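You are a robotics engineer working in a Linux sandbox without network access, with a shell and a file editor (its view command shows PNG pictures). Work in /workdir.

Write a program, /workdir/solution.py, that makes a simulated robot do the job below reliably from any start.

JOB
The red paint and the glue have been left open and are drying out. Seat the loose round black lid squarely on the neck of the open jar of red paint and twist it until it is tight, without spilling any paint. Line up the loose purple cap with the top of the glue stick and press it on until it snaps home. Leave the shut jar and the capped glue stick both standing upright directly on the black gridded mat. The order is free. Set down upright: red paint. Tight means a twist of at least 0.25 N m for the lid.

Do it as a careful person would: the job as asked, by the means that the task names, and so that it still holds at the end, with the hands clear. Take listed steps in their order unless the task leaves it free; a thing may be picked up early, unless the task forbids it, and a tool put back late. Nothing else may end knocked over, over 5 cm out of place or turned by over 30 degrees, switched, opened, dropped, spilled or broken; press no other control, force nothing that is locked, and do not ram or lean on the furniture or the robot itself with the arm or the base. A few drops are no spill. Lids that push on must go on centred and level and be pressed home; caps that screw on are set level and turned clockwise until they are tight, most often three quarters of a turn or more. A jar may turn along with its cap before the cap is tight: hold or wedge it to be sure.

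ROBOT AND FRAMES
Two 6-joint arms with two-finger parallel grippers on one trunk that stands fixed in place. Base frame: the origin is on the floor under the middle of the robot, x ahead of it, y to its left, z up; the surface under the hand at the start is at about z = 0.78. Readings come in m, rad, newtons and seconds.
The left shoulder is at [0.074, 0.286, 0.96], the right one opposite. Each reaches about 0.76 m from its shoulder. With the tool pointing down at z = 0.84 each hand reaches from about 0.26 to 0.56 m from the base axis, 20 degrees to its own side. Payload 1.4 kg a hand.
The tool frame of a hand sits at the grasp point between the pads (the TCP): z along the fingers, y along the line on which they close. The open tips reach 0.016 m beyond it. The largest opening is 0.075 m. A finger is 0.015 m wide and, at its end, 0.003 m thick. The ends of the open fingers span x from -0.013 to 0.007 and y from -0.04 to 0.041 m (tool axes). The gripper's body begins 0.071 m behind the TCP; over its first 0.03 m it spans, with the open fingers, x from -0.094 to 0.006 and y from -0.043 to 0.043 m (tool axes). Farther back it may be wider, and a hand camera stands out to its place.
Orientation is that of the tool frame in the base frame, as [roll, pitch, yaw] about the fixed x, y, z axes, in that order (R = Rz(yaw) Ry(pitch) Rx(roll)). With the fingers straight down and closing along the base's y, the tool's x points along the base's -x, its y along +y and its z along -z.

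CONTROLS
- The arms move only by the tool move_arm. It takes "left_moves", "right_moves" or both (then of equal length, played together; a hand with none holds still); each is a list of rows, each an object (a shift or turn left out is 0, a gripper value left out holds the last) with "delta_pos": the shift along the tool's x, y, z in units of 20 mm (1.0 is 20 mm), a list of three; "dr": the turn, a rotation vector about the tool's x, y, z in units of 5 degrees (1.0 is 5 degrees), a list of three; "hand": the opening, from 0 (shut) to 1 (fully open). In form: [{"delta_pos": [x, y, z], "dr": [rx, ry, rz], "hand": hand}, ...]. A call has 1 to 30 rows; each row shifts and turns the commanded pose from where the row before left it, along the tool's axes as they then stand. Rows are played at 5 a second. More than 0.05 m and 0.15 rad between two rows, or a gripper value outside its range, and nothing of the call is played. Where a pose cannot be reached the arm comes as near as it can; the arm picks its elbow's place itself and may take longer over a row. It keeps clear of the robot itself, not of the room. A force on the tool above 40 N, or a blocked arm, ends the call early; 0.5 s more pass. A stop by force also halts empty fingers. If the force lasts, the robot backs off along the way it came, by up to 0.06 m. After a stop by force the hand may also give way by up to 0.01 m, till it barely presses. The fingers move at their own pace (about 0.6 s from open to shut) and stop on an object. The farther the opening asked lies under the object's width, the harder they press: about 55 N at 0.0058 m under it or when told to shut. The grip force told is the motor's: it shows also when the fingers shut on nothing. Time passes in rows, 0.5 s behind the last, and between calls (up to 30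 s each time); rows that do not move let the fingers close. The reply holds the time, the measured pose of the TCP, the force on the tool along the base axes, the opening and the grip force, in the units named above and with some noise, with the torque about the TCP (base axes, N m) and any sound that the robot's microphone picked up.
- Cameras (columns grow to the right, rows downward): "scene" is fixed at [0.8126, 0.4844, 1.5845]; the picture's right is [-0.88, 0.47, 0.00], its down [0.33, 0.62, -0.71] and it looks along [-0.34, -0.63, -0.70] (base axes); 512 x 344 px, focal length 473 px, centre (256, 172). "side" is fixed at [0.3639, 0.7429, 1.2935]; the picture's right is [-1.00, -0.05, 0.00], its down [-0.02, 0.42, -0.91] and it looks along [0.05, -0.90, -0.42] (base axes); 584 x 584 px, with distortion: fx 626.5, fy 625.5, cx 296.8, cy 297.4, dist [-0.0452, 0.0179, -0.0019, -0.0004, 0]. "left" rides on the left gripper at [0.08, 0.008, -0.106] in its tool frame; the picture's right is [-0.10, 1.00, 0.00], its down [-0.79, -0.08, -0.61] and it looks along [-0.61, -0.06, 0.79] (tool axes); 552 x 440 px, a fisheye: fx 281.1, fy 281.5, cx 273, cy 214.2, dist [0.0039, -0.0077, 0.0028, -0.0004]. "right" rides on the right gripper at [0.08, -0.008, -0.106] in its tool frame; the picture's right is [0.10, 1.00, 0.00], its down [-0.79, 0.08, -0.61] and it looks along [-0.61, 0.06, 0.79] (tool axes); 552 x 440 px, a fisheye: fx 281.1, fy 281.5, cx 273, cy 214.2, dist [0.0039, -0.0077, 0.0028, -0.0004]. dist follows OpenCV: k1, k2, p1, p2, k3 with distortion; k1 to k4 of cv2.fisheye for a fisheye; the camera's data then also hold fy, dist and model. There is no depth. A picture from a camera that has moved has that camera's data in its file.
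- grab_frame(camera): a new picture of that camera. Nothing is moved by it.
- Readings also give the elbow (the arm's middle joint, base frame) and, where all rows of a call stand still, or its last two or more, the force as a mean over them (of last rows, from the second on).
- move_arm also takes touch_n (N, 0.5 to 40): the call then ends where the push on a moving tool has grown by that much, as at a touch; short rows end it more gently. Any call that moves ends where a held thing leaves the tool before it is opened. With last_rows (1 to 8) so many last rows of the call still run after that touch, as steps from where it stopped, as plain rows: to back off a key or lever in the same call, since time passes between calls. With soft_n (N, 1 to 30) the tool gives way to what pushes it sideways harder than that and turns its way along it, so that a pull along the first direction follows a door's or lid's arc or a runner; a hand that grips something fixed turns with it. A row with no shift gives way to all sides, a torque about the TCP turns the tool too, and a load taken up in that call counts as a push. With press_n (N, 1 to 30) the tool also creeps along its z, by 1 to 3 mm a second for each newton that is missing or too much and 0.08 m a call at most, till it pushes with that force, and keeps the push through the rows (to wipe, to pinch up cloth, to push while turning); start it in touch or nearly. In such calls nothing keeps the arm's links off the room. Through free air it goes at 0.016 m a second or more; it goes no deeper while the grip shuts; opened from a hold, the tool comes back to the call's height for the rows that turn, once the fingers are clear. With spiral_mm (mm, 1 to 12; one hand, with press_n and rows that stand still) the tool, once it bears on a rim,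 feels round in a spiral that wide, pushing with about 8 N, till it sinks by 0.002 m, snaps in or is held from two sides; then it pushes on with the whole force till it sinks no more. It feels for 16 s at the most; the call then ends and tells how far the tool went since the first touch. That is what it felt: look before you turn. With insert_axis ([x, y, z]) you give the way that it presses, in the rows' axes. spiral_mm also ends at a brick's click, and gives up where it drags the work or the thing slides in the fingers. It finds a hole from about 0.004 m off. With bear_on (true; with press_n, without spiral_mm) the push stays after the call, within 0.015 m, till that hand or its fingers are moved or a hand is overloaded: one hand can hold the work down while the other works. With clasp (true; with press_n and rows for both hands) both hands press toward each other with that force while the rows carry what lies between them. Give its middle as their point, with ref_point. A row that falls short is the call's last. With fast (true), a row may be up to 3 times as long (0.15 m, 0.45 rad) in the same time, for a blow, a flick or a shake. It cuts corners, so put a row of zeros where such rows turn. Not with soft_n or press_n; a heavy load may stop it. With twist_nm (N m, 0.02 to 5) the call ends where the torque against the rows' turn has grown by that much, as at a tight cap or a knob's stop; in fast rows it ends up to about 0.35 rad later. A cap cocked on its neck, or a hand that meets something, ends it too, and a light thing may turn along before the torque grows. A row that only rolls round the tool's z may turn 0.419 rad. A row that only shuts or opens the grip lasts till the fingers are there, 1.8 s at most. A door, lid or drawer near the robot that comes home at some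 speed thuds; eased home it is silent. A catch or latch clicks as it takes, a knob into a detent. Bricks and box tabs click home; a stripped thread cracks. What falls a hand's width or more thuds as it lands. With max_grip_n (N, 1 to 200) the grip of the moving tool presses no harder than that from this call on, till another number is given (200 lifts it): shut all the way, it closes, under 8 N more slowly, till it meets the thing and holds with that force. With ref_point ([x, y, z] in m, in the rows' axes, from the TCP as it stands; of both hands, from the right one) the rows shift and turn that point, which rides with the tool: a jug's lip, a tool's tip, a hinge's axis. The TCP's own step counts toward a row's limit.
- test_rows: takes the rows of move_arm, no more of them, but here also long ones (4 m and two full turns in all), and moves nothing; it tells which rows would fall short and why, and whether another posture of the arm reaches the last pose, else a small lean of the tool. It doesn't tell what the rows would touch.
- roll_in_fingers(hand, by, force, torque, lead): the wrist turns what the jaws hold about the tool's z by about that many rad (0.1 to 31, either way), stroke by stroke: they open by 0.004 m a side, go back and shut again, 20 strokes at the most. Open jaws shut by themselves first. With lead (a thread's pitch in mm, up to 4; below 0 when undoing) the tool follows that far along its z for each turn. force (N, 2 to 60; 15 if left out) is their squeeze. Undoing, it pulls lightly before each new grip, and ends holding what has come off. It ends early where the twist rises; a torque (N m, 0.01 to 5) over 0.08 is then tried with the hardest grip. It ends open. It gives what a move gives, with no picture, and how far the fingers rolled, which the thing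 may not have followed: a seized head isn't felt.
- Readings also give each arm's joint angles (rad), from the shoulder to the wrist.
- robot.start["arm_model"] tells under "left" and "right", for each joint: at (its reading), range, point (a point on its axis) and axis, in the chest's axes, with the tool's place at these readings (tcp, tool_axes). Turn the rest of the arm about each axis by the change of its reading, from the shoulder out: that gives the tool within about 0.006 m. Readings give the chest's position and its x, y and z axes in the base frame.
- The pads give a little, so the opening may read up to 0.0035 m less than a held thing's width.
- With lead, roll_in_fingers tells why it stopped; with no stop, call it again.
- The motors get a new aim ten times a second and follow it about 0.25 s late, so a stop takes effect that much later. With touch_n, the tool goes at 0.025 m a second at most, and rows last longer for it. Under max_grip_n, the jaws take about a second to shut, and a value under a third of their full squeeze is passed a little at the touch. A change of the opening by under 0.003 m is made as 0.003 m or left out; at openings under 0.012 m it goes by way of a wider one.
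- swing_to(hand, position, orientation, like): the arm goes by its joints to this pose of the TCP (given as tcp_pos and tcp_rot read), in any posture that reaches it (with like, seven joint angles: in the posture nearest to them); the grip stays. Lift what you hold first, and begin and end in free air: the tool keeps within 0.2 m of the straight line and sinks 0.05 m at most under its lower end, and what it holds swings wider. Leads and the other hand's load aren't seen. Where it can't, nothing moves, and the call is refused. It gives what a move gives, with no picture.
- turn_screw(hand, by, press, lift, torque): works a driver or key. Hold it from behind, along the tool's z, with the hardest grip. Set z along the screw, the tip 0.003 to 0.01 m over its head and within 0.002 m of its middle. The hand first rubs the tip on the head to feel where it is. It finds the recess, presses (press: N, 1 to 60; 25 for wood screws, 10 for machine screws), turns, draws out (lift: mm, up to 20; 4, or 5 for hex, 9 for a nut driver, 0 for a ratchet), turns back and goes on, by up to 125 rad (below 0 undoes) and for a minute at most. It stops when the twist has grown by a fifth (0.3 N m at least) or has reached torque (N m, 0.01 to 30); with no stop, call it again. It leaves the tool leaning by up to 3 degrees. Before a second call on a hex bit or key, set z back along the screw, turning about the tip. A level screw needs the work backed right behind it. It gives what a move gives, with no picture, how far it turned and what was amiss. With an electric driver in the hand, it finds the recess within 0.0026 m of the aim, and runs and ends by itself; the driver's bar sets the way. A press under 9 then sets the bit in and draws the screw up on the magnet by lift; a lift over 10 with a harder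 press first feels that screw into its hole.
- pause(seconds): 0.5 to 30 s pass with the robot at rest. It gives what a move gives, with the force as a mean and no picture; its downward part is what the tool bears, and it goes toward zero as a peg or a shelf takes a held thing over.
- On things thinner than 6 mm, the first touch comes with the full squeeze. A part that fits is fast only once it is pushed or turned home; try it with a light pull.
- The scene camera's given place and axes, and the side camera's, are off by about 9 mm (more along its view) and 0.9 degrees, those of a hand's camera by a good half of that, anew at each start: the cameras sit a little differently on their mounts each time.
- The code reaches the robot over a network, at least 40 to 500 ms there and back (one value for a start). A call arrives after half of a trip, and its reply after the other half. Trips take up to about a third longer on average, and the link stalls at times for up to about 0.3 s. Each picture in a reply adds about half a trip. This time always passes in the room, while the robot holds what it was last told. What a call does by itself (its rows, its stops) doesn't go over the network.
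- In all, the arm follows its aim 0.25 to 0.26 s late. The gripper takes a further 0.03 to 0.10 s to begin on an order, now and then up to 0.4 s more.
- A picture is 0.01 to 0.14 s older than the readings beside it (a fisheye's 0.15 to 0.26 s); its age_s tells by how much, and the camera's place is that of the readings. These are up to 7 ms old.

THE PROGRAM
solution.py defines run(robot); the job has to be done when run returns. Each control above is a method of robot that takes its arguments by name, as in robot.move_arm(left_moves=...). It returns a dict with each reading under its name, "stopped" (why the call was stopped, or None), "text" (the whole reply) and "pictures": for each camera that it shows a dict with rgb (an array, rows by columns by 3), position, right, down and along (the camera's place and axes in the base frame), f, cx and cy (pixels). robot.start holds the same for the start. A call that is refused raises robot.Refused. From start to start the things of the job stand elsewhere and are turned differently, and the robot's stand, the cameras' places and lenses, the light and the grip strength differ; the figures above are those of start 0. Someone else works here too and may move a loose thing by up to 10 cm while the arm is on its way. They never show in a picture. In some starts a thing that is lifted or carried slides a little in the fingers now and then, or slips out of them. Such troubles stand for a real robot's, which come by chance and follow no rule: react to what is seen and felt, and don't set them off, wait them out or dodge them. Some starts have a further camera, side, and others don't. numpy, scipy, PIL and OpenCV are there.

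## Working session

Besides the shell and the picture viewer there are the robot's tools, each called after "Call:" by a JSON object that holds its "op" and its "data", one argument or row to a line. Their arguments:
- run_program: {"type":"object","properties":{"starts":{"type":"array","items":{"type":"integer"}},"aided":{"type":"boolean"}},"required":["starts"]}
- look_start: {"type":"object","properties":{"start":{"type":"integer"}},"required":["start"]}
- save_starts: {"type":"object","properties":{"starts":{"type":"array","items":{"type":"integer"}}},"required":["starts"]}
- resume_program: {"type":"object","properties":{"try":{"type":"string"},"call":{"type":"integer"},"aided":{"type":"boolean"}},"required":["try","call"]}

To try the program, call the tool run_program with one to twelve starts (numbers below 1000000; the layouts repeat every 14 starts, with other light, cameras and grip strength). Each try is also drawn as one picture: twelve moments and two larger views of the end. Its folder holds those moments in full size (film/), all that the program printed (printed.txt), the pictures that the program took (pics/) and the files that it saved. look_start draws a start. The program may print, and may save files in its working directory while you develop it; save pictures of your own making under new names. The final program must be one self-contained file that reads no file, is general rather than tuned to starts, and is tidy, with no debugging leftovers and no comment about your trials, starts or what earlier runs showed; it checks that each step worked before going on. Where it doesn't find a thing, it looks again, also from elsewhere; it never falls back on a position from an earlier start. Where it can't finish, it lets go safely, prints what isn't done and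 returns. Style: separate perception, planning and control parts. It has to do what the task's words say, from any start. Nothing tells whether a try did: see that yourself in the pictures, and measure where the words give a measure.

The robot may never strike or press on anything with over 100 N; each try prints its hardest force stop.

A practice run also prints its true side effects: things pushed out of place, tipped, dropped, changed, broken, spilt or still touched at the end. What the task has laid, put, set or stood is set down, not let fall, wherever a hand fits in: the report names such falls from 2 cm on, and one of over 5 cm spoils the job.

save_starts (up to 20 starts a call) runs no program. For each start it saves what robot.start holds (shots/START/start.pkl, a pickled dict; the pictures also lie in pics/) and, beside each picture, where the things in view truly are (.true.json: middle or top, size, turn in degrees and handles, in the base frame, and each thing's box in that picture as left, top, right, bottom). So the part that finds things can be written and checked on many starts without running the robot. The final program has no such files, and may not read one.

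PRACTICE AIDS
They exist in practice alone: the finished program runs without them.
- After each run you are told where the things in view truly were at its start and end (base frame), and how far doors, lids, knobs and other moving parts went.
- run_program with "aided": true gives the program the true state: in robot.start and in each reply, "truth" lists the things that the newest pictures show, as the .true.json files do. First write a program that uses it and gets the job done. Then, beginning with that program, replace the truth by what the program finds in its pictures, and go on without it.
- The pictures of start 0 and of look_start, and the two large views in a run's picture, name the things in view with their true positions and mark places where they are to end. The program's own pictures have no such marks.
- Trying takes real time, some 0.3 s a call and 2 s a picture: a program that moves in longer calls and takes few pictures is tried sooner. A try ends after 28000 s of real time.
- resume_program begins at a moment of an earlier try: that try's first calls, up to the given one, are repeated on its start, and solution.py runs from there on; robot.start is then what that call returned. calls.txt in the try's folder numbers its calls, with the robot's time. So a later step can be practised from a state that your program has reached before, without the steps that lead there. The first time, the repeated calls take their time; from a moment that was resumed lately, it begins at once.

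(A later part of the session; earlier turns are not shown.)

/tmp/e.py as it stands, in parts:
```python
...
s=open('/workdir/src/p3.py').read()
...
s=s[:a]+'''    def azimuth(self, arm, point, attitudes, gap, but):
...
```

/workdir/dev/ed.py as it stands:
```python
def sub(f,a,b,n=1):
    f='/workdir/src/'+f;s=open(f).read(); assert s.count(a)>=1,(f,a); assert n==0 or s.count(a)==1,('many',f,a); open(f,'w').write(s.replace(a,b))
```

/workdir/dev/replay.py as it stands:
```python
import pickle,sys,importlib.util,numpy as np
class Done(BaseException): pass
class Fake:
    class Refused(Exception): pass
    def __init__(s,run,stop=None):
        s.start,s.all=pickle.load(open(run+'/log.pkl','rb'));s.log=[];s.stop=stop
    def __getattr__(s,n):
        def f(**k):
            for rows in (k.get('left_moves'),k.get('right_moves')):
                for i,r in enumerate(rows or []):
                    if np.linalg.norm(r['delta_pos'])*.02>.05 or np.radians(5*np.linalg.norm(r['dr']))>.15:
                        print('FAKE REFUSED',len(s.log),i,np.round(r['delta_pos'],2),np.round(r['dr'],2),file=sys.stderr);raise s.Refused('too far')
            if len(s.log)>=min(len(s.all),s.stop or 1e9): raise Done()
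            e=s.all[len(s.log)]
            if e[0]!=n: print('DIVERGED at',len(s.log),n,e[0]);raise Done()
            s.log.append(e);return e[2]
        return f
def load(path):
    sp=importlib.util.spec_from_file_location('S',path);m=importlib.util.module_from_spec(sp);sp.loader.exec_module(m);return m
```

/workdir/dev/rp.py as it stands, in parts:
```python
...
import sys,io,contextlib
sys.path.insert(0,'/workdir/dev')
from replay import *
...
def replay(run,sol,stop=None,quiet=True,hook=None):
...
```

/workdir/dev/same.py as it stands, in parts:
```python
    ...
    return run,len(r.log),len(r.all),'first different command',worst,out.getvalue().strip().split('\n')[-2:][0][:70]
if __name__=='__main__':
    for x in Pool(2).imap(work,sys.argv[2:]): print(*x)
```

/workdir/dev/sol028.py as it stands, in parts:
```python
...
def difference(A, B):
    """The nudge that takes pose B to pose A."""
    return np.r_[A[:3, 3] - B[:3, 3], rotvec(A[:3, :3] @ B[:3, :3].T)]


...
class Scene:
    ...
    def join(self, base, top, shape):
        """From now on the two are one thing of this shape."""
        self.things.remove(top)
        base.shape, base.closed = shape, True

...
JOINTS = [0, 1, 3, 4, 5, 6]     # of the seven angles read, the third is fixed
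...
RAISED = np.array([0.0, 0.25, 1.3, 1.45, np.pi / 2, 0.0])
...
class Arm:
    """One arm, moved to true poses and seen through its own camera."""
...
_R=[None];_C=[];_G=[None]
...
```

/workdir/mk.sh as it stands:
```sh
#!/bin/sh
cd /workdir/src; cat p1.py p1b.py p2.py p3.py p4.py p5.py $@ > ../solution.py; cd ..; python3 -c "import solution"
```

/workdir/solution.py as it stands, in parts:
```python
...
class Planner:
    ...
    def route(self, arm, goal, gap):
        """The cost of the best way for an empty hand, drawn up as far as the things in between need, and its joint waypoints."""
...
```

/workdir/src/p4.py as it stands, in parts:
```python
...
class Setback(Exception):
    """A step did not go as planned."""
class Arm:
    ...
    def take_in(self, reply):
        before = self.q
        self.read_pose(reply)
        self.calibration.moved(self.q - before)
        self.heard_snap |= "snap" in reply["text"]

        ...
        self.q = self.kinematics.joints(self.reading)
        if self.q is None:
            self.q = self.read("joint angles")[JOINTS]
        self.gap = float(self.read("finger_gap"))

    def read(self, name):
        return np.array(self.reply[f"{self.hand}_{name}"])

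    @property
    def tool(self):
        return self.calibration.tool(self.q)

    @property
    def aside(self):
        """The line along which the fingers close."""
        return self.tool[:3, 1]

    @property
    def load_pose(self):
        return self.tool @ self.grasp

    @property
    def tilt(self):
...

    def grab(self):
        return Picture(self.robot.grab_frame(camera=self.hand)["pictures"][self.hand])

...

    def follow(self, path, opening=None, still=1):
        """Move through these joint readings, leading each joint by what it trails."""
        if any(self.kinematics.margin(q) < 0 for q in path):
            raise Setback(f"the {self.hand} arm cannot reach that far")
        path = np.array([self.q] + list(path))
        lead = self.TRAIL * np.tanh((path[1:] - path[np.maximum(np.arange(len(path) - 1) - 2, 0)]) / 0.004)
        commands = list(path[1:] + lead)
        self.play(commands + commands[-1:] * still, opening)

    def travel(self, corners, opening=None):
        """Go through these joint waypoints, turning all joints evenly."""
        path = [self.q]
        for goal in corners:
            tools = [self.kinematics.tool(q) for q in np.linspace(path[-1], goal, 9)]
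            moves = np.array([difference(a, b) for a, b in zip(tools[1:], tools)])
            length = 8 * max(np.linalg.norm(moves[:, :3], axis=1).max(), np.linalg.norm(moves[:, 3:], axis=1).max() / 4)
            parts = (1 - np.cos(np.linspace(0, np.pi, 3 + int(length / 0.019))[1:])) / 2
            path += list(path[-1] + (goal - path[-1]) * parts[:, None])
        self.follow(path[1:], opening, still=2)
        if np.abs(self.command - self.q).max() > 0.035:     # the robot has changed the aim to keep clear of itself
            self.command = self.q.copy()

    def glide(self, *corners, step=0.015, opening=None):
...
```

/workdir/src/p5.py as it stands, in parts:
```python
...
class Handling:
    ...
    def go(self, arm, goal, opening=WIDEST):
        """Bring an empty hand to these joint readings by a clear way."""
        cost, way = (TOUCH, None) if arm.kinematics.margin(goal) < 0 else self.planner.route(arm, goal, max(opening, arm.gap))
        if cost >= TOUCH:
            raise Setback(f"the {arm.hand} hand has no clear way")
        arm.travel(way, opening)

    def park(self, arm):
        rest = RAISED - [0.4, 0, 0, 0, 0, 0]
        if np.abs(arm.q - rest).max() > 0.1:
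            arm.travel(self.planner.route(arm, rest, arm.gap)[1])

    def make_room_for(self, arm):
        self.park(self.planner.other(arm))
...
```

Call:
{"op": "run_program", "data": {
  "starts": [44,45,46,47,48,49],
  "aided": true
}}

```text
start 44: the program ran to its end; ended at 997 s after 601 calls; force stops 0; side effects: glue stick/cap is still touched; picture: runs/028_start44/film.png
truly, at the start (base frame, m): brick red paint jar middle [0.353, 0.047, 0.809], turned -171.0 degrees; glass craft mat top [0.695, -0.05, 0.786], turned -90.0 degrees; glue stick middle [0.423, -0.16, 0.82], turned 68.0 degrees; lid middle [0.43, 0.15, 0.786], turned -90.0 degrees; glue stick cap middle [0.43, -0.2, 0.793], turned -90.0 degrees; brown crayon twist knob middle [0.547, -0.194, 0.794], turned to 1260.0 degrees (shut 0.0, open 1260.0); brown crayon middle [0.579, -0.154, 0.794], turned -129.0 degrees; brown crayon stick middle [0.613, -0.112, 0.794], slid to 0.028 (shut 0.0, open 0.028); glazed brick panel middle [0.575, 0.28, 0.782], turned -85.0 degrees
truly, at the end (base frame, m): brick red paint jar middle [0.586, 0.135, 0.815], turned 174.0 degrees; glass craft mat top [0.695, -0.05, 0.786], turned -90.0 degrees; glue stick middle [0.459, -0.108, 0.82], turned 108.0 degrees; glue stick cap middle [0.437, -0.194, 0.822], turned 145.0 degrees; brown crayon twist knob middle [0.547, -0.194, 0.794], turned to 1260.0 degrees (shut 0.0, open 1260.0); brown crayon middle [0.579, -0.154, 0.794], turned -129.0 degrees; brown crayon stick middle [0.613, -0.112, 0.794], slid to 0.028 (shut 0.0, open 0.028); wet paste panel middle [0.57, -0.375, 0.782], turned -96.0 degrees; brown crayon cap middle [0.68, -0.24, 0.806], turned -90.0 degrees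; ruined brick wall panel middle [0.713, -0.095, 0.79], turned -104.0 degrees; glass craft mat middle [0.695, -0.05, 0.783], turned -90.0 degrees; blank grey board middle [0.565, 0.43, 0.781], turned -93.0 degrees; lid middle [0.586, 0.135, 0.841], turned -34.0 degrees; powdered panel middle [0.75, -0.38, 0.782], turned -82.0 degrees; paste spreader middle [0.575, 0.55, 0.784], turned -12.0 degrees; glazed brick panel middle [0.575, 0.28, 0.782], turned -85.0 degrees
truly, parts that move: brown crayon twist knob turns from 0 (shut) to 1260 (open) degrees: 1260 at the start, 1260 to 1260 on the way, 1260 at the end; brown crayon stick slides from 0 (shut) to 28 (open) mm: 28 at the start, 28 to 28 on the way, 28 at the end; heat tool switch slides from 0 (shut) to 14 (open) mm: -0 at the start, -0 to -0 on the way, -0 at the end; white crayon twist knob turns from 0 (shut) to 1260 (open) degrees: 630 at the start, 630 to 630 on the way, 630 at the end; black crayon twist knob turns from 0 (shut) to 1260 (open) degrees: 630 at the start, 630 to 630 on the way, 630 at the end
CRASH elf.robot.move_arm(**{self.hand + "_moves": rows}))
                 ~~~~~~~~~~~~~~~~~~~^^^^^^^^^^^^^^^^^^^^^^^^^^^^^^^^
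  File "solution.py", line 2034, in f
    if len(s.log)>MAXCALLS: raise RuntimeError('call cap')
                            ^^^^^^^^^^^^^^^^^^^^^^^^^^^^^^
RuntimeError: call cap

INJECT shift cap_glue glue stick [-71.2 -54.7 0.0]
Setback: the right hand does not get round the cap.
Setback: no hand could move the glue stick.
Setback: the cap does not go onto the glue stick.
INJECT shift tighten paint jar [0.8 99.6 0.0]
Setback: the paint jar is not where it was.
INJECT shift put_on_mat paint jar [72.2 -16.8 0.0]
Setback: the paint jar is not where it was.
Setback: the cap does not go onto the glue stick.

start 45: the program ran to its end; ended at 446 s after 232 calls; force stops 0; side effects: none; picture: runs/028_start45/film.png
truly, at the start (base frame, m): brick red paint jar middle [0.337, -0.041, 0.809], turned -170.0 degrees; glass craft mat top [0.645, -0.05, 0.786], turned -90.0 degrees; glue stick middle [0.375, -0.126, 0.82], turned 72.0 degrees; glue stick cap middle [0.38, -0.2, 0.793], turned -90.0 degrees; lid middle [0.38, 0.15, 0.786], turned -90.0 degrees; brown crayon twist knob middle [0.497, -0.194, 0.794], turned to 1260.0 degrees (shut 0.0, open 1260.0); brown crayon middle [0.529, -0.154, 0.794], turned -129.0 degrees; wet paste panel middle [0.52, -0.375, 0.782], turned -96.0 degrees; brown crayon stick middle [0.563, -0.112, 0.794], slid to 0.028 (shut 0.0, open 0.028); brown crayon cap middle [0.63, -0.24, 0.806], turned -90.0 degrees; glazed brick panel middle [0.525, 0.28, 0.782], turned -85.0 degrees; ruined brick wall panel middle [0.663, -0.095, 0.79], turned -104.0 degrees; glass craft mat middle [0.645, -0.05, 0.783], turned -90.0 degrees
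truly, at the end (base frame, m): brick red paint jar middle [0.531, 0.14, 0.815], turned 168.0 degrees; glass craft mat top [0.645, -0.05, 0.786], turned -90.0 degrees; glue stick middle [0.513, -0.08, 0.826], turned 69.0 degrees; blank grey board middle [0.515, 0.43, 0.781], turned -93.0 degrees; wet paste panel middle [0.52, -0.375, 0.782], turned -96.0 degrees; paste spreader middle [0.525, 0.55, 0.784], turned -12.0 degrees; glazed brick panel middle [0.525, 0.28, 0.782], turned -85.0 degrees; heat tool switch middle [0.595, -0.591, 0.84], slid to -0.0 (shut 0.0, open 0.014); blank grey board middle [0.605, 0.435, 0.781], turned -86.0 degrees; brown crayon twist knob middle [0.497, -0.194, 0.794], turned to 1260.0 degrees (shut 0.0, open 1260.0); heat tool middle [0.599, -0.574, 0.807], turned -102.0 degrees; lid middle [0.531, 0.14, 0.842], turned -56.0 degrees; backing board middle [0.62, 0.295, 0.781], turned -94.0 degrees; brown crayon cap middle [0.63, -0.24, 0.806], turned -90.0 degrees; brown crayon middle [0.529, -0.154, 0.794], turned -129.0 degrees; glue stick cap middle [0.513, -0.08, 0.862], turned -136.0 degrees
truly, parts that move: brown crayon twist knob turns from 0 (shut) to 1260 (open) degrees: 1260 at the start, 1260 to 1260 on the way, 1260 at the end; brown crayon stick slides from 0 (shut) to 28 (open) mm: 28 at the start, 28 to 28 on the way, 28 at the end; heat tool switch slides from 0 (shut) to 14 (open) mm: -0 at the start, -0 to -0 on the way, -0 at the end; white crayon twist knob turns from 0 (shut) to 1260 (open) degrees: 630 at the start, 630 to 630 on the way, 630 at the end; press crank turns from -10 (shut) to 739 (open) degrees: 0 at the start, 0 to 0 on the way, 0 at the end; red crayon twist knob turns from 0 (shut) to 1260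 (open) degrees: 630 at the start, 630 to 630 on the way, 630 at the end; black crayon twist knob turns from 0 (shut) to 1260 (open) degrees: 630 at the start, 630 to 630 on the way, 630 at the end
INJECT shift cap_glue glue stick [-0.6 44.9 0.0]
INJECT shift put_on_mat glue stick [56.4 -18.0 0.0]
Setback: the glue stick is not where it was.
INJECT shift seat_lid lid [-46.4 -16.9 0.0]
Setback: the lid is not where it was.
Done: jar and glue stick are shut and stand on the mat.

start 46: the program ran to its end; ended at 478 s after 230 calls; force stops 0; side effects: none; picture: runs/028_start46/film.png
truly, at the start (base frame, m): brick red paint jar middle [0.471, -0.02, 0.809], turned -17.0 degrees; glass craft mat top [0.695, -0.05, 0.786], turned -90.0 degrees; glue stick middle [0.382, 0.002, 0.82], turned 47.0 degrees; lid middle [0.43, 0.15, 0.786], turned -90.0 degrees; glue stick cap middle [0.43, -0.2, 0.793], turned -90.0 degrees; brown crayon twist knob middle [0.547, -0.194, 0.794], turned to 1260.0 degrees (shut 0.0, open 1260.0); brown crayon middle [0.579, -0.154, 0.794], turned -129.0 degrees; glazed brick panel middle [0.575, 0.28, 0.782], turned -85.0 degrees; brown crayon stick middle [0.613, -0.112, 0.794], slid to 0.028 (shut 0.0, open 0.028); wet paste panel middle [0.57, -0.375, 0.782], turned -96.0 degrees; brown crayon cap middle [0.68, -0.24, 0.806], turned -90.0 degrees
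truly, at the end (base frame, m): brick red paint jar middle [0.581, -0.038, 0.815], turned -90.0 degrees; glass craft mat top [0.695, -0.05, 0.786], turned -90.0 degrees; glue stick middle [0.567, 0.15, 0.826], turned 72.0 degrees; blank grey board middle [0.565, 0.43, 0.781], turned -93.0 degrees; wet paste panel middle [0.57, -0.375, 0.782], turned -96.0 degrees; paste spreader middle [0.575, 0.55, 0.784], turned -12.0 degrees; glazed brick panel middle [0.575, 0.28, 0.782], turned -85.0 degrees; glue stick cap middle [0.567, 0.15, 0.862], turned -6.0 degrees; heat tool switch middle [0.645, -0.591, 0.84], slid to -0.0 (shut 0.0, open 0.014); brown crayon twist knob middle [0.547, -0.194, 0.794], turned to 1260.0 degrees (shut 0.0, open 1260.0); blank grey board middle [0.655, 0.435, 0.781], turned -86.0 degrees; heat tool middle [0.649, -0.574, 0.807], turned -102.0 degrees; backing board middle [0.67, 0.295, 0.781], turned -94.0 degrees; brown crayon middle [0.579, -0.154, 0.794], turned -129.0 degrees; brown crayon cap middle [0.68, -0.24, 0.806], turned -90.0 degrees
truly, parts that move: brown crayon twist knob turns from 0 (shut) to 1260 (open) degrees: 1260 at the start, 1260 to 1260 on the way, 1260 at the end; brown crayon stick slides from 0 (shut) to 28 (open) mm: 28 at the start, 28 to 28 on the way, 28 at the end; heat tool switch slides from 0 (shut) to 14 (open) mm: -0 at the start, -0 to -0 on the way, -0 at the end; white crayon twist knob turns from 0 (shut) to 1260 (open) degrees: 630 at the start, 630 to 630 on the way, 630 at the end; black crayon twist knob turns from 0 (shut) to 1260 (open) degrees: 630 at the start, 630 to 630 on the way, 630 at the end
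INJECT shift cap_glue cap [-18.6 24.6 0.0]
Setback: the cap is not where it was.
INJECT shift run_down paint jar [-22.4 39.0 0.0]
Setback: the paint jar is not where it was.
INJECT shift tighten paint jar [6.4 48.9 0.0]
Setback: the paint jar is not where it was.
Done: jar and glue stick are shut and stand on the mat.

start 47: the program ran to its end; ended at 435 s after 209 calls; force stops 0; side effects: none; picture: runs/028_start47/film.png
truly, at the start (base frame, m): brick red paint jar middle [0.426, 0.023, 0.809], turned -143.0 degrees; glass craft mat top [0.695, -0.1, 0.786], turned -90.0 degrees; glue stick middle [0.364, -0.158, 0.82], turned -145.0 degrees; glue stick cap middle [0.43, -0.25, 0.793], turned -90.0 degrees; brown crayon twist knob middle [0.547, -0.244, 0.794], turned to 1260.0 degrees (shut 0.0, open 1260.0); blank grey board middle [0.565, 0.38, 0.781], turned -93.0 degrees; brown crayon middle [0.579, -0.204, 0.794], turned -129.0 degrees; paste spreader middle [0.575, 0.5, 0.784], turned -12.0 degrees; lid middle [0.43, 0.1, 0.786], turned -90.0 degrees; brown crayon stick middle [0.613, -0.162, 0.794], slid to 0.028 (shut 0.0, open 0.028); glazed brick panel middle [0.575, 0.23, 0.782], turned -85.0 degrees; blank grey board middle [0.655, 0.385, 0.781], turned -86.0 degrees; wet paste panel middle [0.57, -0.425, 0.782], turned -96.0 degrees
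truly, at the end (base frame, m): brick red paint jar middle [0.578, 0.09, 0.815], turned -180.0 degrees; glass craft mat top [0.695, -0.1, 0.786], turned -90.0 degrees; glue stick middle [0.569, -0.119, 0.826], turned -150.0 degrees; wet paste panel middle [0.57, -0.425, 0.782], turned -96.0 degrees; blank grey board middle [0.565, 0.38, 0.781], turned -93.0 degrees; brown crayon twist knob middle [0.547, -0.244, 0.794], turned to 1260.0 degrees (shut 0.0, open 1260.0); brown crayon middle [0.579, -0.204, 0.794], turned -129.0 degrees; glazed brick panel middle [0.575, 0.23, 0.782], turned -85.0 degrees; blank grey board middle [0.655, 0.385, 0.781], turned -86.0 degrees; glue stick cap middle [0.569, -0.119, 0.862], turned -70.0 degrees; brown crayon cap middle [0.68, -0.29, 0.806], turned -90.0 degrees; heat tool switch middle [0.645, -0.641, 0.84], slid to -0.0 (shut 0.0, open 0.014); heat tool middle [0.649, -0.624, 0.807], turned -102.0 degrees; brown crayon stick middle [0.613, -0.162, 0.794], slid to 0.028 (shut 0.0, open 0.028); backing board middle [0.67, 0.245, 0.781], turned -94.0 degrees; lid middle [0.578, 0.09, 0.841], turned -16.0 degrees
truly, parts that move: brown crayon twist knob turns from 0 (shut) to 1260 (open) degrees: 1260 at the start, 1260 to 1260 on the way, 1260 at the end; brown crayon stick slides from 0 (shut) to 28 (open) mm: 28 at the start, 28 to 28 on the way, 28 at the end; heat tool switch slides from 0 (shut) to 14 (open) mm: -0 at the start, -0 to -0 on the way, -0 at the end; white crayon twist knob turns from 0 (shut) to 1260 (open) degrees: 630 at the start, 630 to 630 on the way, 630 at the end; black crayon twist knob turns from 0 (shut) to 1260 (open) degrees: 630 at the start, 630 to 630 on the way, 630 at the end
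INJECT shift cap_glue glue stick [23.8 -32.3 0.0]
INJECT shift seat_lid lid [-63.9 25.0 0.0]
Setback: the lid is not where it was.
INJECT shift tighten paint jar [-31.9 -72.8 0.0]
Setback: the paint jar is not where it was.
Done: jar and glue stick are shut and stand on the mat.

start 48: the program ran to its end; ended at 564 s after 268 calls; force stops 0; side effects: none; picture: runs/028_start48/film.png
truly, at the start (base frame, m): brick red paint jar middle [0.412, 0.118, 0.809], turned -66.0 degrees; glass craft mat top [0.745, 0.0, 0.786], turned -90.0 degrees; glue stick middle [0.451, 0.011, 0.82], turned 53.0 degrees; lid middle [0.48, 0.2, 0.786], turned -90.0 degrees; glue stick cap middle [0.48, -0.15, 0.793], turned -90.0 degrees; brown crayon twist knob middle [0.597, -0.144, 0.794], turned to 1260.0 degrees (shut 0.0, open 1260.0); brown crayon middle [0.63, -0.103, 0.794], turned -129.0 degrees; glazed brick panel middle [0.625, 0.33, 0.782], turned -85.0 degrees
truly, at the end (base frame, m): brick red paint jar middle [0.632, 0.061, 0.815], turned -113.0 degrees; glass craft mat top [0.745, 0.0, 0.786], turned -90.0 degrees; glue stick middle [0.613, 0.169, 0.826], turned 76.0 degrees; blank grey board middle [0.615, 0.48, 0.781], turned -93.0 degrees; glazed brick panel middle [0.625, 0.33, 0.782], turned -85.0 degrees; wet paste panel middle [0.62, -0.325, 0.782], turned -96.0 degrees; glue stick cap middle [0.613, 0.169, 0.862], turned -18.0 degrees; heat tool switch middle [0.696, -0.541, 0.84], slid to -0.0 (shut 0.0, open 0.014); paste spreader middle [0.625, 0.6, 0.784], turned -12.0 degrees; heat tool middle [0.699, -0.524, 0.807], turned -102.0 degrees; blank grey board middle [0.705, 0.485, 0.781], turned -86.0 degrees;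 brown crayon twist knob middle [0.597, -0.144, 0.794], turned to 1260.0 degrees (shut 0.0, open 1260.0)
truly, parts that move: brown crayon twist knob turns from 0 (shut) to 1260 (open) degrees: 1260 at the start, 1260 to 1260 on the way, 1260 at the end; heat tool switch slides from 0 (shut) to 14 (open) mm: -0 at the start, -0 to -0 on the way, -0 at the end; brown crayon stick slides from 0 (shut) to 28 (open) mm: 28 at the start, 28 to 28 on the way, 28 at the end; white crayon twist knob turns from 0 (shut) to 1260 (open) degrees: 630 at the start, 630 to 630 on the way, 630 at the end; black crayon twist knob turns from 0 (shut) to 1260 (open) degrees: 630 at the start, 630 to 630 on the way, 630 at the end
INJECT shift cap_glue cap [-32.6 11.4 0.0]
Setback: the cap is not where it was.
INJECT shift run_down paint jar [25.2 53.4 0.0]
Setback: the paint jar is not where it was.
INJECT shift tighten paint jar [-40.3 -12.8 0.0]
Setback: the paint jar is not where it was.
Done: jar and glue stick are shut and stand on the mat.

start 49: the program ran to its end; ended at 426 s after 213 calls; force stops 0; side effects: none; picture: runs/028_start49/film.png
truly, at the start (base frame, m): brick red paint jar middle [0.329, -0.081, 0.809], turned 20.0 degrees; glass craft mat top [0.645, -0.1, 0.786], turned -90.0 degrees; glue stick middle [0.406, -0.114, 0.82], turned 60.0 degrees; glue stick cap middle [0.38, -0.25, 0.793], turned -90.0 degrees; lid middle [0.38, 0.1, 0.786], turned -90.0 degrees; brown crayon twist knob middle [0.497, -0.244, 0.794], turned to 1260.0 degrees (shut 0.0, open 1260.0); brown crayon middle [0.529, -0.204, 0.794], turned -129.0 degrees; brown crayon stick middle [0.563, -0.162, 0.794], slid to 0.028 (shut 0.0, open 0.028);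 wet paste panel middle [0.52, -0.425, 0.782], turned -96.0 degrees; brown crayon cap middle [0.63, -0.29, 0.806], turned -90.0 degrees; glazed brick panel middle [0.525, 0.23, 0.782], turned -85.0 degrees; glass craft mat middle [0.645, -0.1, 0.783], turned -90.0 degrees; ruined brick wall panel middle [0.663, -0.145, 0.79], turned -104.0 degrees
truly, at the end (base frame, m): brick red paint jar middle [0.533, 0.084, 0.815], turned -4.0 degrees; glass craft mat top [0.645, -0.1, 0.786], turned -90.0 degrees; glue stick middle [0.515, -0.113, 0.826], turned 54.0 degrees; wet paste panel middle [0.52, -0.425, 0.782], turned -96.0 degrees; blank grey board middle [0.515, 0.38, 0.781], turned -93.0 degrees; brown crayon twist knob middle [0.497, -0.244, 0.794], turned to 1260.0 degrees (shut 0.0, open 1260.0); blank grey board middle [0.605, 0.385, 0.781], turned -86.0 degrees; glazed brick panel middle [0.525, 0.23, 0.782], turned -85.0 degrees; brown crayon middle [0.529, -0.204, 0.794], turned -129.0 degrees; heat tool switch middle [0.595, -0.641, 0.84], slid to -0.0 (shut 0.0, open 0.014); brown crayon cap middle [0.63, -0.29, 0.806], turned -90.0 degrees; glue stick cap middle [0.515, -0.113, 0.862], turned -80.0 degrees; heat tool middle [0.599, -0.624, 0.807], turned -102.0 degrees; brown crayon stick middle [0.563, -0.162, 0.794], slid to 0.028 (shut 0.0, open 0.028); backing board middle [0.62, 0.245, 0.781], turned -94.0 degrees; powdered panel middle [0.7, -0.43, 0.782], turned -82.0 degrees
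truly, parts that move: brown crayon twist knob turns from 0 (shut) to 1260 (open) degrees: 1260 at the start, 1260 to 1260 on the way, 1260 at the end; brown crayon stick slides from 0 (shut) to 28 (open) mm: 28 at the start, 28 to 28 on the way, 28 at the end; heat tool switch slides from 0 (shut) to 14 (open) mm: -0 at the start, -0 to -0 on the way, -0 at the end; press crank turns from -10 (shut) to 739 (open) degrees: 0 at the start, 0 to 0 on the way, 0 at the end; white crayon twist knob turns from 0 (shut) to 1260 (open) degrees: 630 at the start, 630 to 630 on the way, 630 at the end; black crayon twist knob turns from 0 (shut) to 1260 (open) degrees: 630 at the start, 630 to 630 on the way, 630 at the end
INJECT shift cap_glue glue stick [-10.0 -32.7 0.0]
INJECT shift seat_lid paint jar [-11.1 -28.6 0.0]
INJECT shift tighten paint jar [-25.3 -55.4 0.0]
Setback: the paint jar is not where it was.
Done: jar and glue stick are shut and stand on the mat.
```

```bash
cd /workdir; n=$(grep -n INJECT runs/028_start44/dev.txt | head -1 | cut -d: -f1); sed -n "$((n-3)),$((n+85))p" runs/028_start44/dev.txt | python3 -c "
import sys
for l in sys.stdin:
    l=l.rstrip()
    if l.startswith('  look'):
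        p=l.split(' | ');l=' | '.join(p[:1]+[x for x in p[1:] if x.startswith(('cap','stick'))])
    if ' find ' in l or 'clear_hands' in l or ' lift ' in l: continue
    print(l[:200])"
```

```text
  look 18 r lock 1.7/0.5 | stick? | cap?
  look 20 r lock 1.5/0.1 | stick +97/92/88/100 e[-0.5 0.4 -0.1] | cap +58/98/91/100 e[-0.3 0.1 -0.1]
  look 22 r lock 0.3/0.1 | stick +82/92/83/100 e[-0.5 0.4 -0.1] | cap +43/91/85/100 e[-0.3 0.1 -0.1]
INJECT shift cap_glue glue stick [-71.2 -54.7 0.0]
> 22 cap_glue
  = 22 transfer (right 0.140 0.281 [ 0.35 -0.21  0.84] 0.307) 0.2s
> 22 reach right cap 0.017 0.281 0.140 0.045
  look 24 r lock 1.8/0.5 | stick -0/0/6/24 | cap +55/80/89/100 e[-0.2 -0.1 -0.2]
  look 26 r nolock | stick? -0/0/1/100 | cap +73/80/91/100 e[-2.4 0.4 0.2]
  settle 2 [13.0 11.7 8.4] -> [12.6 10.9 8.2 2.0 -3.2 0.2]
Setback: the right hand does not get round the cap.
> 33 cap_glue
  look 35 r lock 1.0/0.1 | stick -14/18/22/100 +L45/55/75/100 +L44/54/76/100 e[-8.2 1.6 -0.3] t90/90 | cap +39/95/88/100 e[-2.4 0.4 0.2]
  = 35 transfer None 0.0s
> 35 move glue stick <14>
  = 35 transfer None 0.0s
> 35 make_space glue stick
  = 35 transfer (right 0.349 1.330 [ 0.37 -0.05  0.78] 0.679) 0.2s
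> 35 move cap <14>
  = 35 transfer (right 0.349 1.330 [ 0.37 -0.05  0.78] 0.679) 0.2s
> 35 reach right cap 0.017 1.330 0.349 0.045
  look 37 r lock 1.8/0.3 | stick +L78/60/89/94 +L117/87/96/93 +L113/84/96/93 e[-0.3 -0.2 -0.2] t90/90 | cap +63/95/95/100 e[-0.7 -0.6 -0.1]
  look 39 r lock 0.9/0.1 | stick +L91/77/93/65 e[-0.9 -0.9 0.3] t89/90 | cap +72/91/96/100 e[-0.9 -0.4 -0.3]
  settle 4 [-4.9 1.4 -9.1] -> [-0.4 0.5 -1.0 -0.2 0.0 0.3]
> 43 take right cap
  look 47 r lock 0.9/0.0 | stick +L97/88/94/47 e[-0.3 -0.1 -0.3] t90/90 | cap* 36>49/50 e[-0.4 -0.6 -0.5] t0/1
  = 47 transfer (right None None [ 0.37 -0.05  0.78] 0.679) 0.0s
> 47 bring right [ 0.37 -0.05  0.8 ] 0.679 False
> 48 set_down right [ 0.37 -0.05  0.78] 0.679 False
  look 49 r lock 0.6/0.3 | stick +L150/90/96/100 +L75/54/69/100 +L74/53/69/100 e[-0.6 0.4 -0.3] t90/90 | cap* 39>52/52 e[-0.1 0.5 -0.2] t1/1
> 51 release right
  look 54 r lock 0.9/0.1 | stick +L150/95/95/100 +L77/61/73/100 +L75/59/73/100 e[-0.7 0.5 -0.2] t90/90 | cap +71/95/95/100 e[-0.9 0.1 -0.1]
Setback: no hand could move the glue stick.
> 59 cap_glue
  = 59 transfer None 0.0s
> 59 move glue stick <14>
  = 59 transfer (right -0.052 -0.168 [ 0.4  -0.17  0.78] -0.682) 1.2s
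> 59 reach right glue stick 0.045 -0.168 -0.052 0.045
  look 61 r lock 0.6/0.2 | stick +L169/86/92/100 +L164/83/92/100 +L97/52/83/100 e[0.4 0.1 -0.7] t90/90 | cap +38/90/95/86 e[-0.1 -0.6 -0.2]
  look 63 r lock 0.7/0.1 | stick +L192/73/89/100 e[0.7 0.1 -1.0] t90/90 | cap +34/97/93/42 e[-0.1 -0.7 -0.2]
  settle 2 [-4.0 2.8 -10.4] -> [0.6 0.4 -1.0 0.3 -0.1 0.0]
> 65 take right glue stick
  look 69 r lock 1.3/0.2 | stick* 136>137/138 e[0.4 0.2 -0.0] t90/90 | cap +35/85/95/74 e[-0.2 -0.5 -0.2]
  = 69 transfer (right None None [ 0.38 -0.2   0.78] -0.744) 0.2s
> 69 bring right [ 0.38 -0.2   0.8 ] -0.744 True
> 70 set_down right [ 0.38 -0.2   0.78] -0.744 True
  look 71 r lock 2.5/0.1 | stick* 136>143/150 e[0.7 -0.7 -0.2] t90/89 | cap +39/87/92/67 e[0.1 -0.7 -0.2]
> 73 release right
  look 76 r lock 1.4/0.2 | stick +L168/86/94/100 e[0.9 -0.6 -0.0] t91/90 | cap +30/81/95/85 e[0.0 -0.4 -0.1]
> 76 move glue stick <14>
  = 76 transfer (right -0.576 -0.749 [ 0.45 -0.1   0.78] 0.474) 0.1s
> 76 reach right glue stick 0.045 -0.749 -0.576 0.045
  look 78 r lock 1.8/0.3 | stick +L164/87/93/100 e[0.6 -0.4 0.7] t90/90 | cap +52/100/93/100 e[0.0 -0.4 -0.1]
  look 80 r lock 0.7/0.1 | stick +L186/78/92/100 e[0.7 -0.2 0.4] t90/90 | cap +61/100/94/100 e[-0.0 -0.3 -0.1]
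  settle 2 [-2.9 4.3 -8.1] -> [-0.7 0.2 -1.0 0.2 0.2 0.0]
> 82 take right glue stick
  look 86 r lock 1.2/0.1 | stick* 96>96/102 e[0.7 -0.5 -0.4] t90/89 | cap +60/100/93/100 e[-0.0 0.0 -0.1]
  = 86 transfer (right None None [ 0.45 -0.1   0.78] 0.474) 0.0s
> 86 bring right [ 0.45 -0.1   0.8 ] 0.474 False
> 88 set_down right [ 0.45 -0.1   0.78] 0.474 False
  look 89 r lock 0.7/0.1 | stick* 59>69/71 e[-0.6 0.2 0.0] t1/1 | cap +77/81/96/100 e[-1.3 -0.6 0.1]
> 91 release right
  look 94 r lock 1.4/0.3 | stick +148/73/89/100 e[-0.9 -0.1 -0.0] | cap +69/84/96/100 e[-1.7 -0.3 0.0]
  = 94 transfer (right 0.244 1.193 [ 0.45 -0.1   0.84] 0.205) 0.2s
> 94 reach right cap 0.017 1.193 0.244 0.045
  look 96 r lock 0.6/0.2 | stick +148/90/89/100 e[0.5 -0.1 -0.1] | cap +61/86/95/100 e[-0.1 -0.7 -0.2]
  look 98 r lock 0.8/0.2 | stick +146/68/88/100 e[0.1 0.0 0.1] | cap +71/77/96/100 e[-0.3 -0.3 -0.1]
  settle 4 [-5.9 2.7 -8.0] -> [-0.5 -0.0 -0.9 -0.3 -0.4 0.1]
> 102 take right cap
  look 106 r lock 0.7/0.1 | stick +141/71/90/100 e[0.4 0.1 0.0] | cap* 39>51/50 e[-0.2 0.7 -1.5]
> 106 bring right [ 0.45 -0.1   0.88] 0.205
  look 109 r lock 0.5/0.1 | stick +108/82/87/100 e[0.4 0.1 -0.2] | cap* 31>40/40 e[0.7 0.1 -1.0] t1/1
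  look 111 r lock 0.3/0.1 | stick +109/88/87/92 e[0.3 0.1 -0.2] | cap* 29>43/43 e[1.0 -0.1 -1.4] t1/1
  settle 7 [-3.5 1.2 -7.3] -> [-1.5 1.0 -2.0 -0.0 0.2 0.2]
  lower 119 cap tilt 14 edge 78.7 aim [0.0 0.0 0.0] got [4.6 -2.4 -0.2]
  look 121 r lock 0.3/0.2 | stick +106/85/87/91 e[0.4 0.2 -0.2] | cap* 29>49/50 e[1.1 0.2 -1.0] t1/1
  settle 7 [-4.9 1.9 -4.6] -> [-0.1 1.2 -2.4 0.3 -0.2 0.1]
  lower 129 cap tilt 14 edge 78.7 aim [-0.4 0.0 0.0] got [2.1 -2.0 -1.0]
  look 131 r lock 0.9/0.0 | stick +112/89/88/91 e[0.4 0.5 -0.2] | cap* 30>47/47 e[0.3 0.4 -1.6] t1/1
  settle 7 [-3.5 1.3 -5.1] -> [-1.9 2.0 -2.1 0.0 0.3 0.3]
```

```bash
cd /workdir; cat > dev/lag.py <<'E'
import sys;sys.path.insert(0,'/workdir/dev')
from rp import *
import numpy as np
def work(a):
    run,sol,stop=a;out=[]
    def hook(S,J):
        f=S.Arm.follow
        def g(s,path,opening=None,still=1):
            f(s,path,opening,still)
            if still==2: out.append((len(S._R[0].log),s.hand,(s.command-s.q)*1e3))
        S.Arm.follow=g
    replay(run,sol,stop,hook=hook);return out
if __name__=='__main__':
    for n,h,d in work((sys.argv[1],sys.argv[2],int(sys.argv[3]))):
        if h[0]==sys.argv[4]: print(n,h,np.round(d))
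E
python3 dev/lag.py 028_start44 dev/sol028.py 110 r
```

```text
3 right [ -3.  -5.   9. -10.  -1.  -8.]
5 right [ -7.  12. -12.   6.  -6.   1.]
15 right [  8.  25. -31.  13.   2.  -1.]
17 right [ 4.  9.  4. -6.  4.  7.]
19 right [ -2. -11.  -4.   6.  -5.  -4.]
21 right [ 3. -9.  3. -6.  2.  6.]
23 right [-6. 46. 29.  1. 31. -2.]
33 right [-32. -38.  -2. -15. -80. -24.]
34 right [ -3.   1.  11.  -4. -11. -21.]
36 right [ -1.  20.   8.  -7. -11. -13.]
59 right [ 3.  8. -5.  4.  3. -6.]
60 right [ 12.  14.  14. -13.  -7.   5.]
77 right [ -1.  26.  -4.   9.  -5. -14.]
95 right [  5.  13.  21. -11. -12.  -5.]
```

```bash
cd /workdir; grep -ln "swing_to" src/*.py dev/*.py; cat src/x_common.py; cat src/x10.py; grep -rh "swing" runs/00*/printed.txt runs/01*/printed.txt 2>/dev/null | head
```

```text
dev/base.py


D=np.radians
GRIP=np.array([0.002,0,0.007])
def at(point,az,tilt):
    R=tool_axes(az,tilt);return pose(R,np.asarray(point)-R@GRIP)
def azim(a,p): return np.arctan2(*(p[:2]-a.kinematics.points[0][:2])[::-1])
def least_tilt(a,p,az,lo=0,ups=(0,.05),m=.15):
    for t in range(lo,70,2):
        Q=[a.calibration.joints(at(p+UP*u,az,D(t))) for u in ups]
        if all(a.kinematics.margin(q)>m and q[2]>.8 for q in Q): return D(t)
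def up(T,d): return nudged(T,np.r_[0,0,d,0,0,0])
def stand(p): return pose(np.eye(3),np.r_[p[:2],TABLE_Z])
def ft(a): return 'F %s M %s gap %.4f g %.0f'%(np.array(a.reply.get(a.hand+'_mean force',a.read('ft_force'))),a.read('moment'),a.gap,a.read('grasp_force'))
def extra(a): return [l for l in a.reply['text'].split('\n') if not l.startswith(('t:','left','right','chest'))]
def calibrate(a,mat):
    sg=1 if a.hand=='left' else -1
    for dx,dy,z,daz in((.06,.13,.89,0),(.03,.05,.87,.4),(.0,.14,.87,-.3)):
        p=mat[:3,3]+[-MAT_HALF[0]+dx,dy*sg,0];p[2]=z;az=azim(a,p)+daz*sg
        a.travel(at(p,az,least_tilt(a,p,az,10,(0,))),still=2);a.look();print('cal',a.calibration.report)
def see(a,shape,T,spread=(.01,.002,1e-4),reaches=(12,8,5,3,2,1.5),pic=None):
    pic=pic or a.look();U,n,sh=fit_pose(pic,shape,T,spread,reaches)
    print('  see',shape.name,a.calibration.report,'->',mm(difference(U,T)),n,round(sh,2));return U,pic
def truth(a,names):
    t={t['name']:t for t in a.robot.log[-1][2].get('truth',[])}
    for n in names:
        if n in t: print('    true',n,t[n].get('centre'),'yaw',t[n].get('yaw'),'tilt',t[n].get('tilt'))
def getmat(th):
    m=th['glass craft mat'];return pose(np.eye(3),np.r_[m.get('centre',m.get('top'))[:2],MAT_Z])
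def about(T,p,ang): return pose(rot([0,0,ang]),p)@pose(np.eye(3),-p)@T


def run(robot):
    import pickle
    arms = [Arm(robot, hand) for hand in ("left", "right")]
    rng = np.random.default_rng(0);out=[]
    for arm in arms:
        arm.travel([RAISED - [0.4, 0, 0, 0, 0, 0]])
    for arm in arms:
        n=0
        while n<350:
            p=np.array([rng.uniform(.18,.45),arm.side*rng.uniform(-.15,.45),rng.uniform(.79,.95)])
            az=np.arctan2(*(p - arm.kinematics.points[0])[1::-1])+rng.uniform(-1.5,1.5)
            T=grasp_pose(p,az,rng.uniform(-.7,1.1));q=arm.kinematics.joints(T)
            if arm.kinematics.margin(q)<.05 or q[2]<1.9: continue
            step=inv(arm.kinematics.tool(arm.command))@T;n+=1
            try: r=robot.test_rows(**{arm.hand+'_moves':[{"delta_pos":(step[:3,3]/.02).tolist(),"dr":(np.degrees(rotvec(step[:3,:3]))/5).tolist()}]})['text']
            except robot.Refused as e: r='REF '+str(e)
            out.append((arm.hand,q,T,r))
    pickle.dump((robot.start,out),open('probe.pkl','wb'))
    print(collections.Counter(''.join(c for c in o[3] if not c.isdigit())[:150] for o in out).most_common(6))
swing 31.3 [0.3513, -0.2008, 0.9484] [3.136, -0.005, -3.138] [4.8, 2.1, 1.2] [-0.01, 0.05, 0.06] None []
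```

```bash
cd /workdir; python3 - <<'E'
import sys;sys.path.insert(0,'dev')
from ed import sub
sub('p4.py','''        if np.abs(self.command - self.q).max() > 0.035:     # the robot has changed the aim to keep clear of itself
            self.command = self.q.copy()
''','')
E
cat > src/x11.py <<'E'


def run(robot):
    np.set_printoptions(precision=1,suppress=True,linewidth=200)
    arm = Arm(robot, "right");rest=RAISED - [0.4, 0, 0, 0, 0, 0]
    def offset(tag):
        d=[]
        for s in (1,-1,1,-1):
            arm.travel([rest+s*.08]);arm.travel([rest]);d.append(arm.command-arm.q)
        print(tag,np.mean(d,0)*1e3,'half',(d[0]-d[1])*500)
    def swing(q):
        T=arm.kinematics.tool(q);t=arm.reply['t']
        like=np.zeros(7);like[JOINTS]=q
        try: r=robot.swing_to(hand='right',position=T[:3,3].tolist(),orientation=Rotation.from_matrix(T[:3,:3]).as_euler('xyz').tolist(),like=like.tolist())
        except robot.Refused as e: print('refused',e);return
        arm.take_in(r);arm.command=q.copy()
        print('swing',r['t']-t,(q-arm.q)*1e3,r['stopped'],[l for l in r['text'].split('\n') if not l.startswith(('t:','left','right_','chest'))])
    arm.travel([rest]);offset('base')
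    swing(arm.command);offset('after plain swing')
    arm.take_in(robot.move_arm(right_moves=[{'delta_pos':[.5,.5,.5],'dr':[.3,.3,.3]}]));offset('desync')
    swing(arm.command);offset('after swing')
    arm.take_in(robot.move_arm(right_moves=[{'delta_pos':[-.1,.1,-.1],'dr':[.05,-.05,.05]}]));offset('small desync')
    swing(rest);offset('after swing')
    arm.travel([rest+[.3,.3,0,-.3,.2,.3]]);swing(rest);offset('after far swing')
E
./mk.sh x11.py
```

```text
(no output)
```

Call:
{"op": "run_program", "data": {
  "starts": [44],
  "aided": true
}}

```text
start 44: the program ran to its end; ended at 127 s after 64 calls; force stops 0; side effects: none; picture: runs/029_start44/film.png
truly, at the start (base frame, m): brick red paint jar middle [0.353, 0.047, 0.809], turned -171.0 degrees; glass craft mat top [0.695, -0.05, 0.786], turned -90.0 degrees; glue stick middle [0.423, -0.16, 0.82], turned 68.0 degrees; lid middle [0.43, 0.15, 0.786], turned -90.0 degrees; glue stick cap middle [0.43, -0.2, 0.793], turned -90.0 degrees; brown crayon twist knob middle [0.547, -0.194, 0.794], turned to 1260.0 degrees (shut 0.0, open 1260.0); brown crayon middle [0.579, -0.154, 0.794], turned -129.0 degrees; brown crayon stick middle [0.613, -0.112, 0.794], slid to 0.028 (shut 0.0, open 0.028); glazed brick panel middle [0.575, 0.28, 0.782], turned -85.0 degrees
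truly, at the end (base frame, m): brick red paint jar middle [0.353, 0.047, 0.809], turned -171.0 degrees; glass craft mat top [0.695, -0.05, 0.786], turned -90.0 degrees; glue stick middle [0.423, -0.16, 0.82], turned 68.0 degrees; lid middle [0.43, 0.15, 0.786], turned -90.0 degrees; glue stick cap middle [0.43, -0.2, 0.793], turned -90.0 degrees; wet paste panel middle [0.57, -0.375, 0.782], turned -96.0 degrees; brown crayon twist knob middle [0.547, -0.194, 0.794], turned to 1260.0 degrees (shut 0.0, open 1260.0); heat tool middle [0.649, -0.574, 0.807], turned -102.0 degrees; brown crayon middle [0.579, -0.154, 0.794], turned -129.0 degrees; glazed brick panel middle [0.575, 0.28, 0.782], turned -85.0 degrees; brown crayon cap middle [0.68, -0.24, 0.806], turned -90.0 degrees
truly, parts that move: brown crayon twist knob turns from 0 (shut) to 1260 (open) degrees: 1260 at the start, 1260 to 1260 on the way, 1260 at the end; brown crayon stick slides from 0 (shut) to 28 (open) mm: 28 at the start, 28 to 28 on the way, 28 at the end; heat tool switch slides from 0 (shut) to 14 (open) mm: -0 at the start, -0 to -0 on the way, -0 at the end
base [-0.9  0.3 -2.9  3.  -0.8 -1. ] half [ -2.3 -14.5  -2.2  -6.8  -5.6  -4.3]
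swing 0.7999999999999972 [ 3.1 12.5  0.7  8.3  5.3  2.6] None []
after plain swing [-1.5 -1.8  2.2 -2.4  0.1 -0.5] half [-4.  -9.8 -9.8 -1.3 -4.8 -6.5]
desync [-36.4  15.2 -73.2  20.9 -30.7 -63.1] half [-4.9 -7.7 -4.  -3.1 -5.1 -5.9]
swing 0.8999999999999986 [-4.  10.2 -7.6  5.  -4.4 -8.4] None []
after swing [-1.9 -1.1  0.4  0.6  0.1 -0.7] half [-4.7 -8.5 -9.4 -6.6 -4.9 -7.2]
small desync [ -7.6  -6.4  13.   -8.2  -5.9 -11.8] half [ -2.7 -16.5   4.4  -7.5  -4.4  -6.6]
swing 0.7999999999999972 [-2.6 -3.7  2.9 -5.7 -2.  -2.1] None []
after swing [ 0.5 -3.7  2.1 -4.2  0.7  0.2] half [-5.6 -8.1 -7.4 -3.  -8.  -7. ]
swing 1.0 [-0.1  6.4 14.   2.  -8.1 -8.5] None []
after far swing [-1.6 -3.3  1.3 -0.7  0.  -2.4] half [  0.2 -14.1  -0.6  -7.3  -3.5  -0.9]
```

```bash
cd /workdir; cat > dev/lag2.py <<'E'
import sys;sys.path.insert(0,'/workdir/dev')
from rp import *
import numpy as np,glob
from multiprocessing import Pool
def work(a):
    run,sol,stop=a;out=[]
    def hook(S,J):
        f=S.Arm.follow
        def g(s,path,opening=None,still=1):
            f(s,path,opening,still)
            d=S.difference(s.kinematics.tool(s.command),s.kinematics.tool(s.q))
            if still==2: out.append((np.linalg.norm(d[:3])*1e3,np.degrees(np.linalg.norm(d[3:])),np.abs(s.command-s.q).max()*1e3,run,len(S._R[0].log)))
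        S.Arm.follow=g
    replay(run,sol,stop,hook=hook);return out
if __name__=='__main__':
    jobs=[(r.split('/')[-1],'/workdir/dev/sol027.py',None) for r in glob.glob('/workdir/runs/027_*')]+[('028_start44','/workdir/dev/sol028.py',24)]
    out=sum(Pool(2).map(work,jobs,1),[])
    x=np.array([o[:3] for o in out]);print(len(x),np.percentile(x,[50,90,99],axis=0).round(1))
    for k in range(3):
        print([(round(o[k],1),o[3][-2:],o[4]) for o in sorted(out,key=lambda o:-o[k])[:6]])
E
OMP_NUM_THREADS=1 python3 dev/lag2.py 2>&1 | sed 's/np.float64//g'
```

```text
341 [[ 4.3  0.6 12.3]
 [ 6.5  0.9 19.3]
 [ 9.3  1.2 29.8]]
[((28.8), '44', 23), ((10.6), '34', 199), ((9.9), '32', 197), ((9.3), '34', 10), ((9.3), '40', 202), ((8.8), '41', 17)]
[((4.7), '44', 23), ((1.5), '33', 220), ((1.3), '43', 163), ((1.2), '33', 18), ((1.2), '36', 17), ((1.2), '36', 157)]
[((45.6), '44', 23), ((33.0), '38', 217), ((30.7), '44', 15), ((30.2), '33', 220), ((29.2), '32', 199), ((28.2), '39', 196)]
```

```bash
cd /workdir; python3 - <<'E'
import sys;sys.path.insert(0,'dev')
from ed import sub
sub('p4.py','''    def grab(self):''','''    @property
    def held_back(self):
        """Whether the hand is farther from its command than friction and sag explain."""
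        miss = difference(self.kinematics.tool(self.command), self.reading)
        return np.linalg.norm(miss[:3]) > 0.017 or np.linalg.norm(miss[3:]) > 0.05

    def grab(self):''')
sub('p4.py','''    def follow(self, path''','''    def anchor(self):
        """Give the command once more as an absolute pose, in case the robot has shortened some of the rows' steps."""
        T = self.kinematics.tool(self.command)
        with contextlib.suppress(self.robot.Refused):
            self.take_in(self.robot.swing_to(hand=self.hand, position=T[:3, 3].tolist(),
                                             orientation=Rotation.from_matrix(T[:3, :3]).as_euler("xyz").tolist(),
                                             like=np.insert(self.command, 2, 0).tolist()))

    def follow(self, path''')
sub('p5.py','''        arm.travel(way, opening)
''','''        arm.travel(way, opening)
        if arm.held_back:
            raise Setback(f"something holds the {arm.hand} hand back")
''')
sub('p5.py','''            arm.travel(self.planner.route(arm, rest, arm.gap)[1])
''','''            arm.travel(self.planner.route(arm, rest, arm.gap)[1])
            arm.anchor()
''')
E
./mk.sh dev_rec.py; cp solution.py dev/sol030.py
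```

```text
(no output)
```

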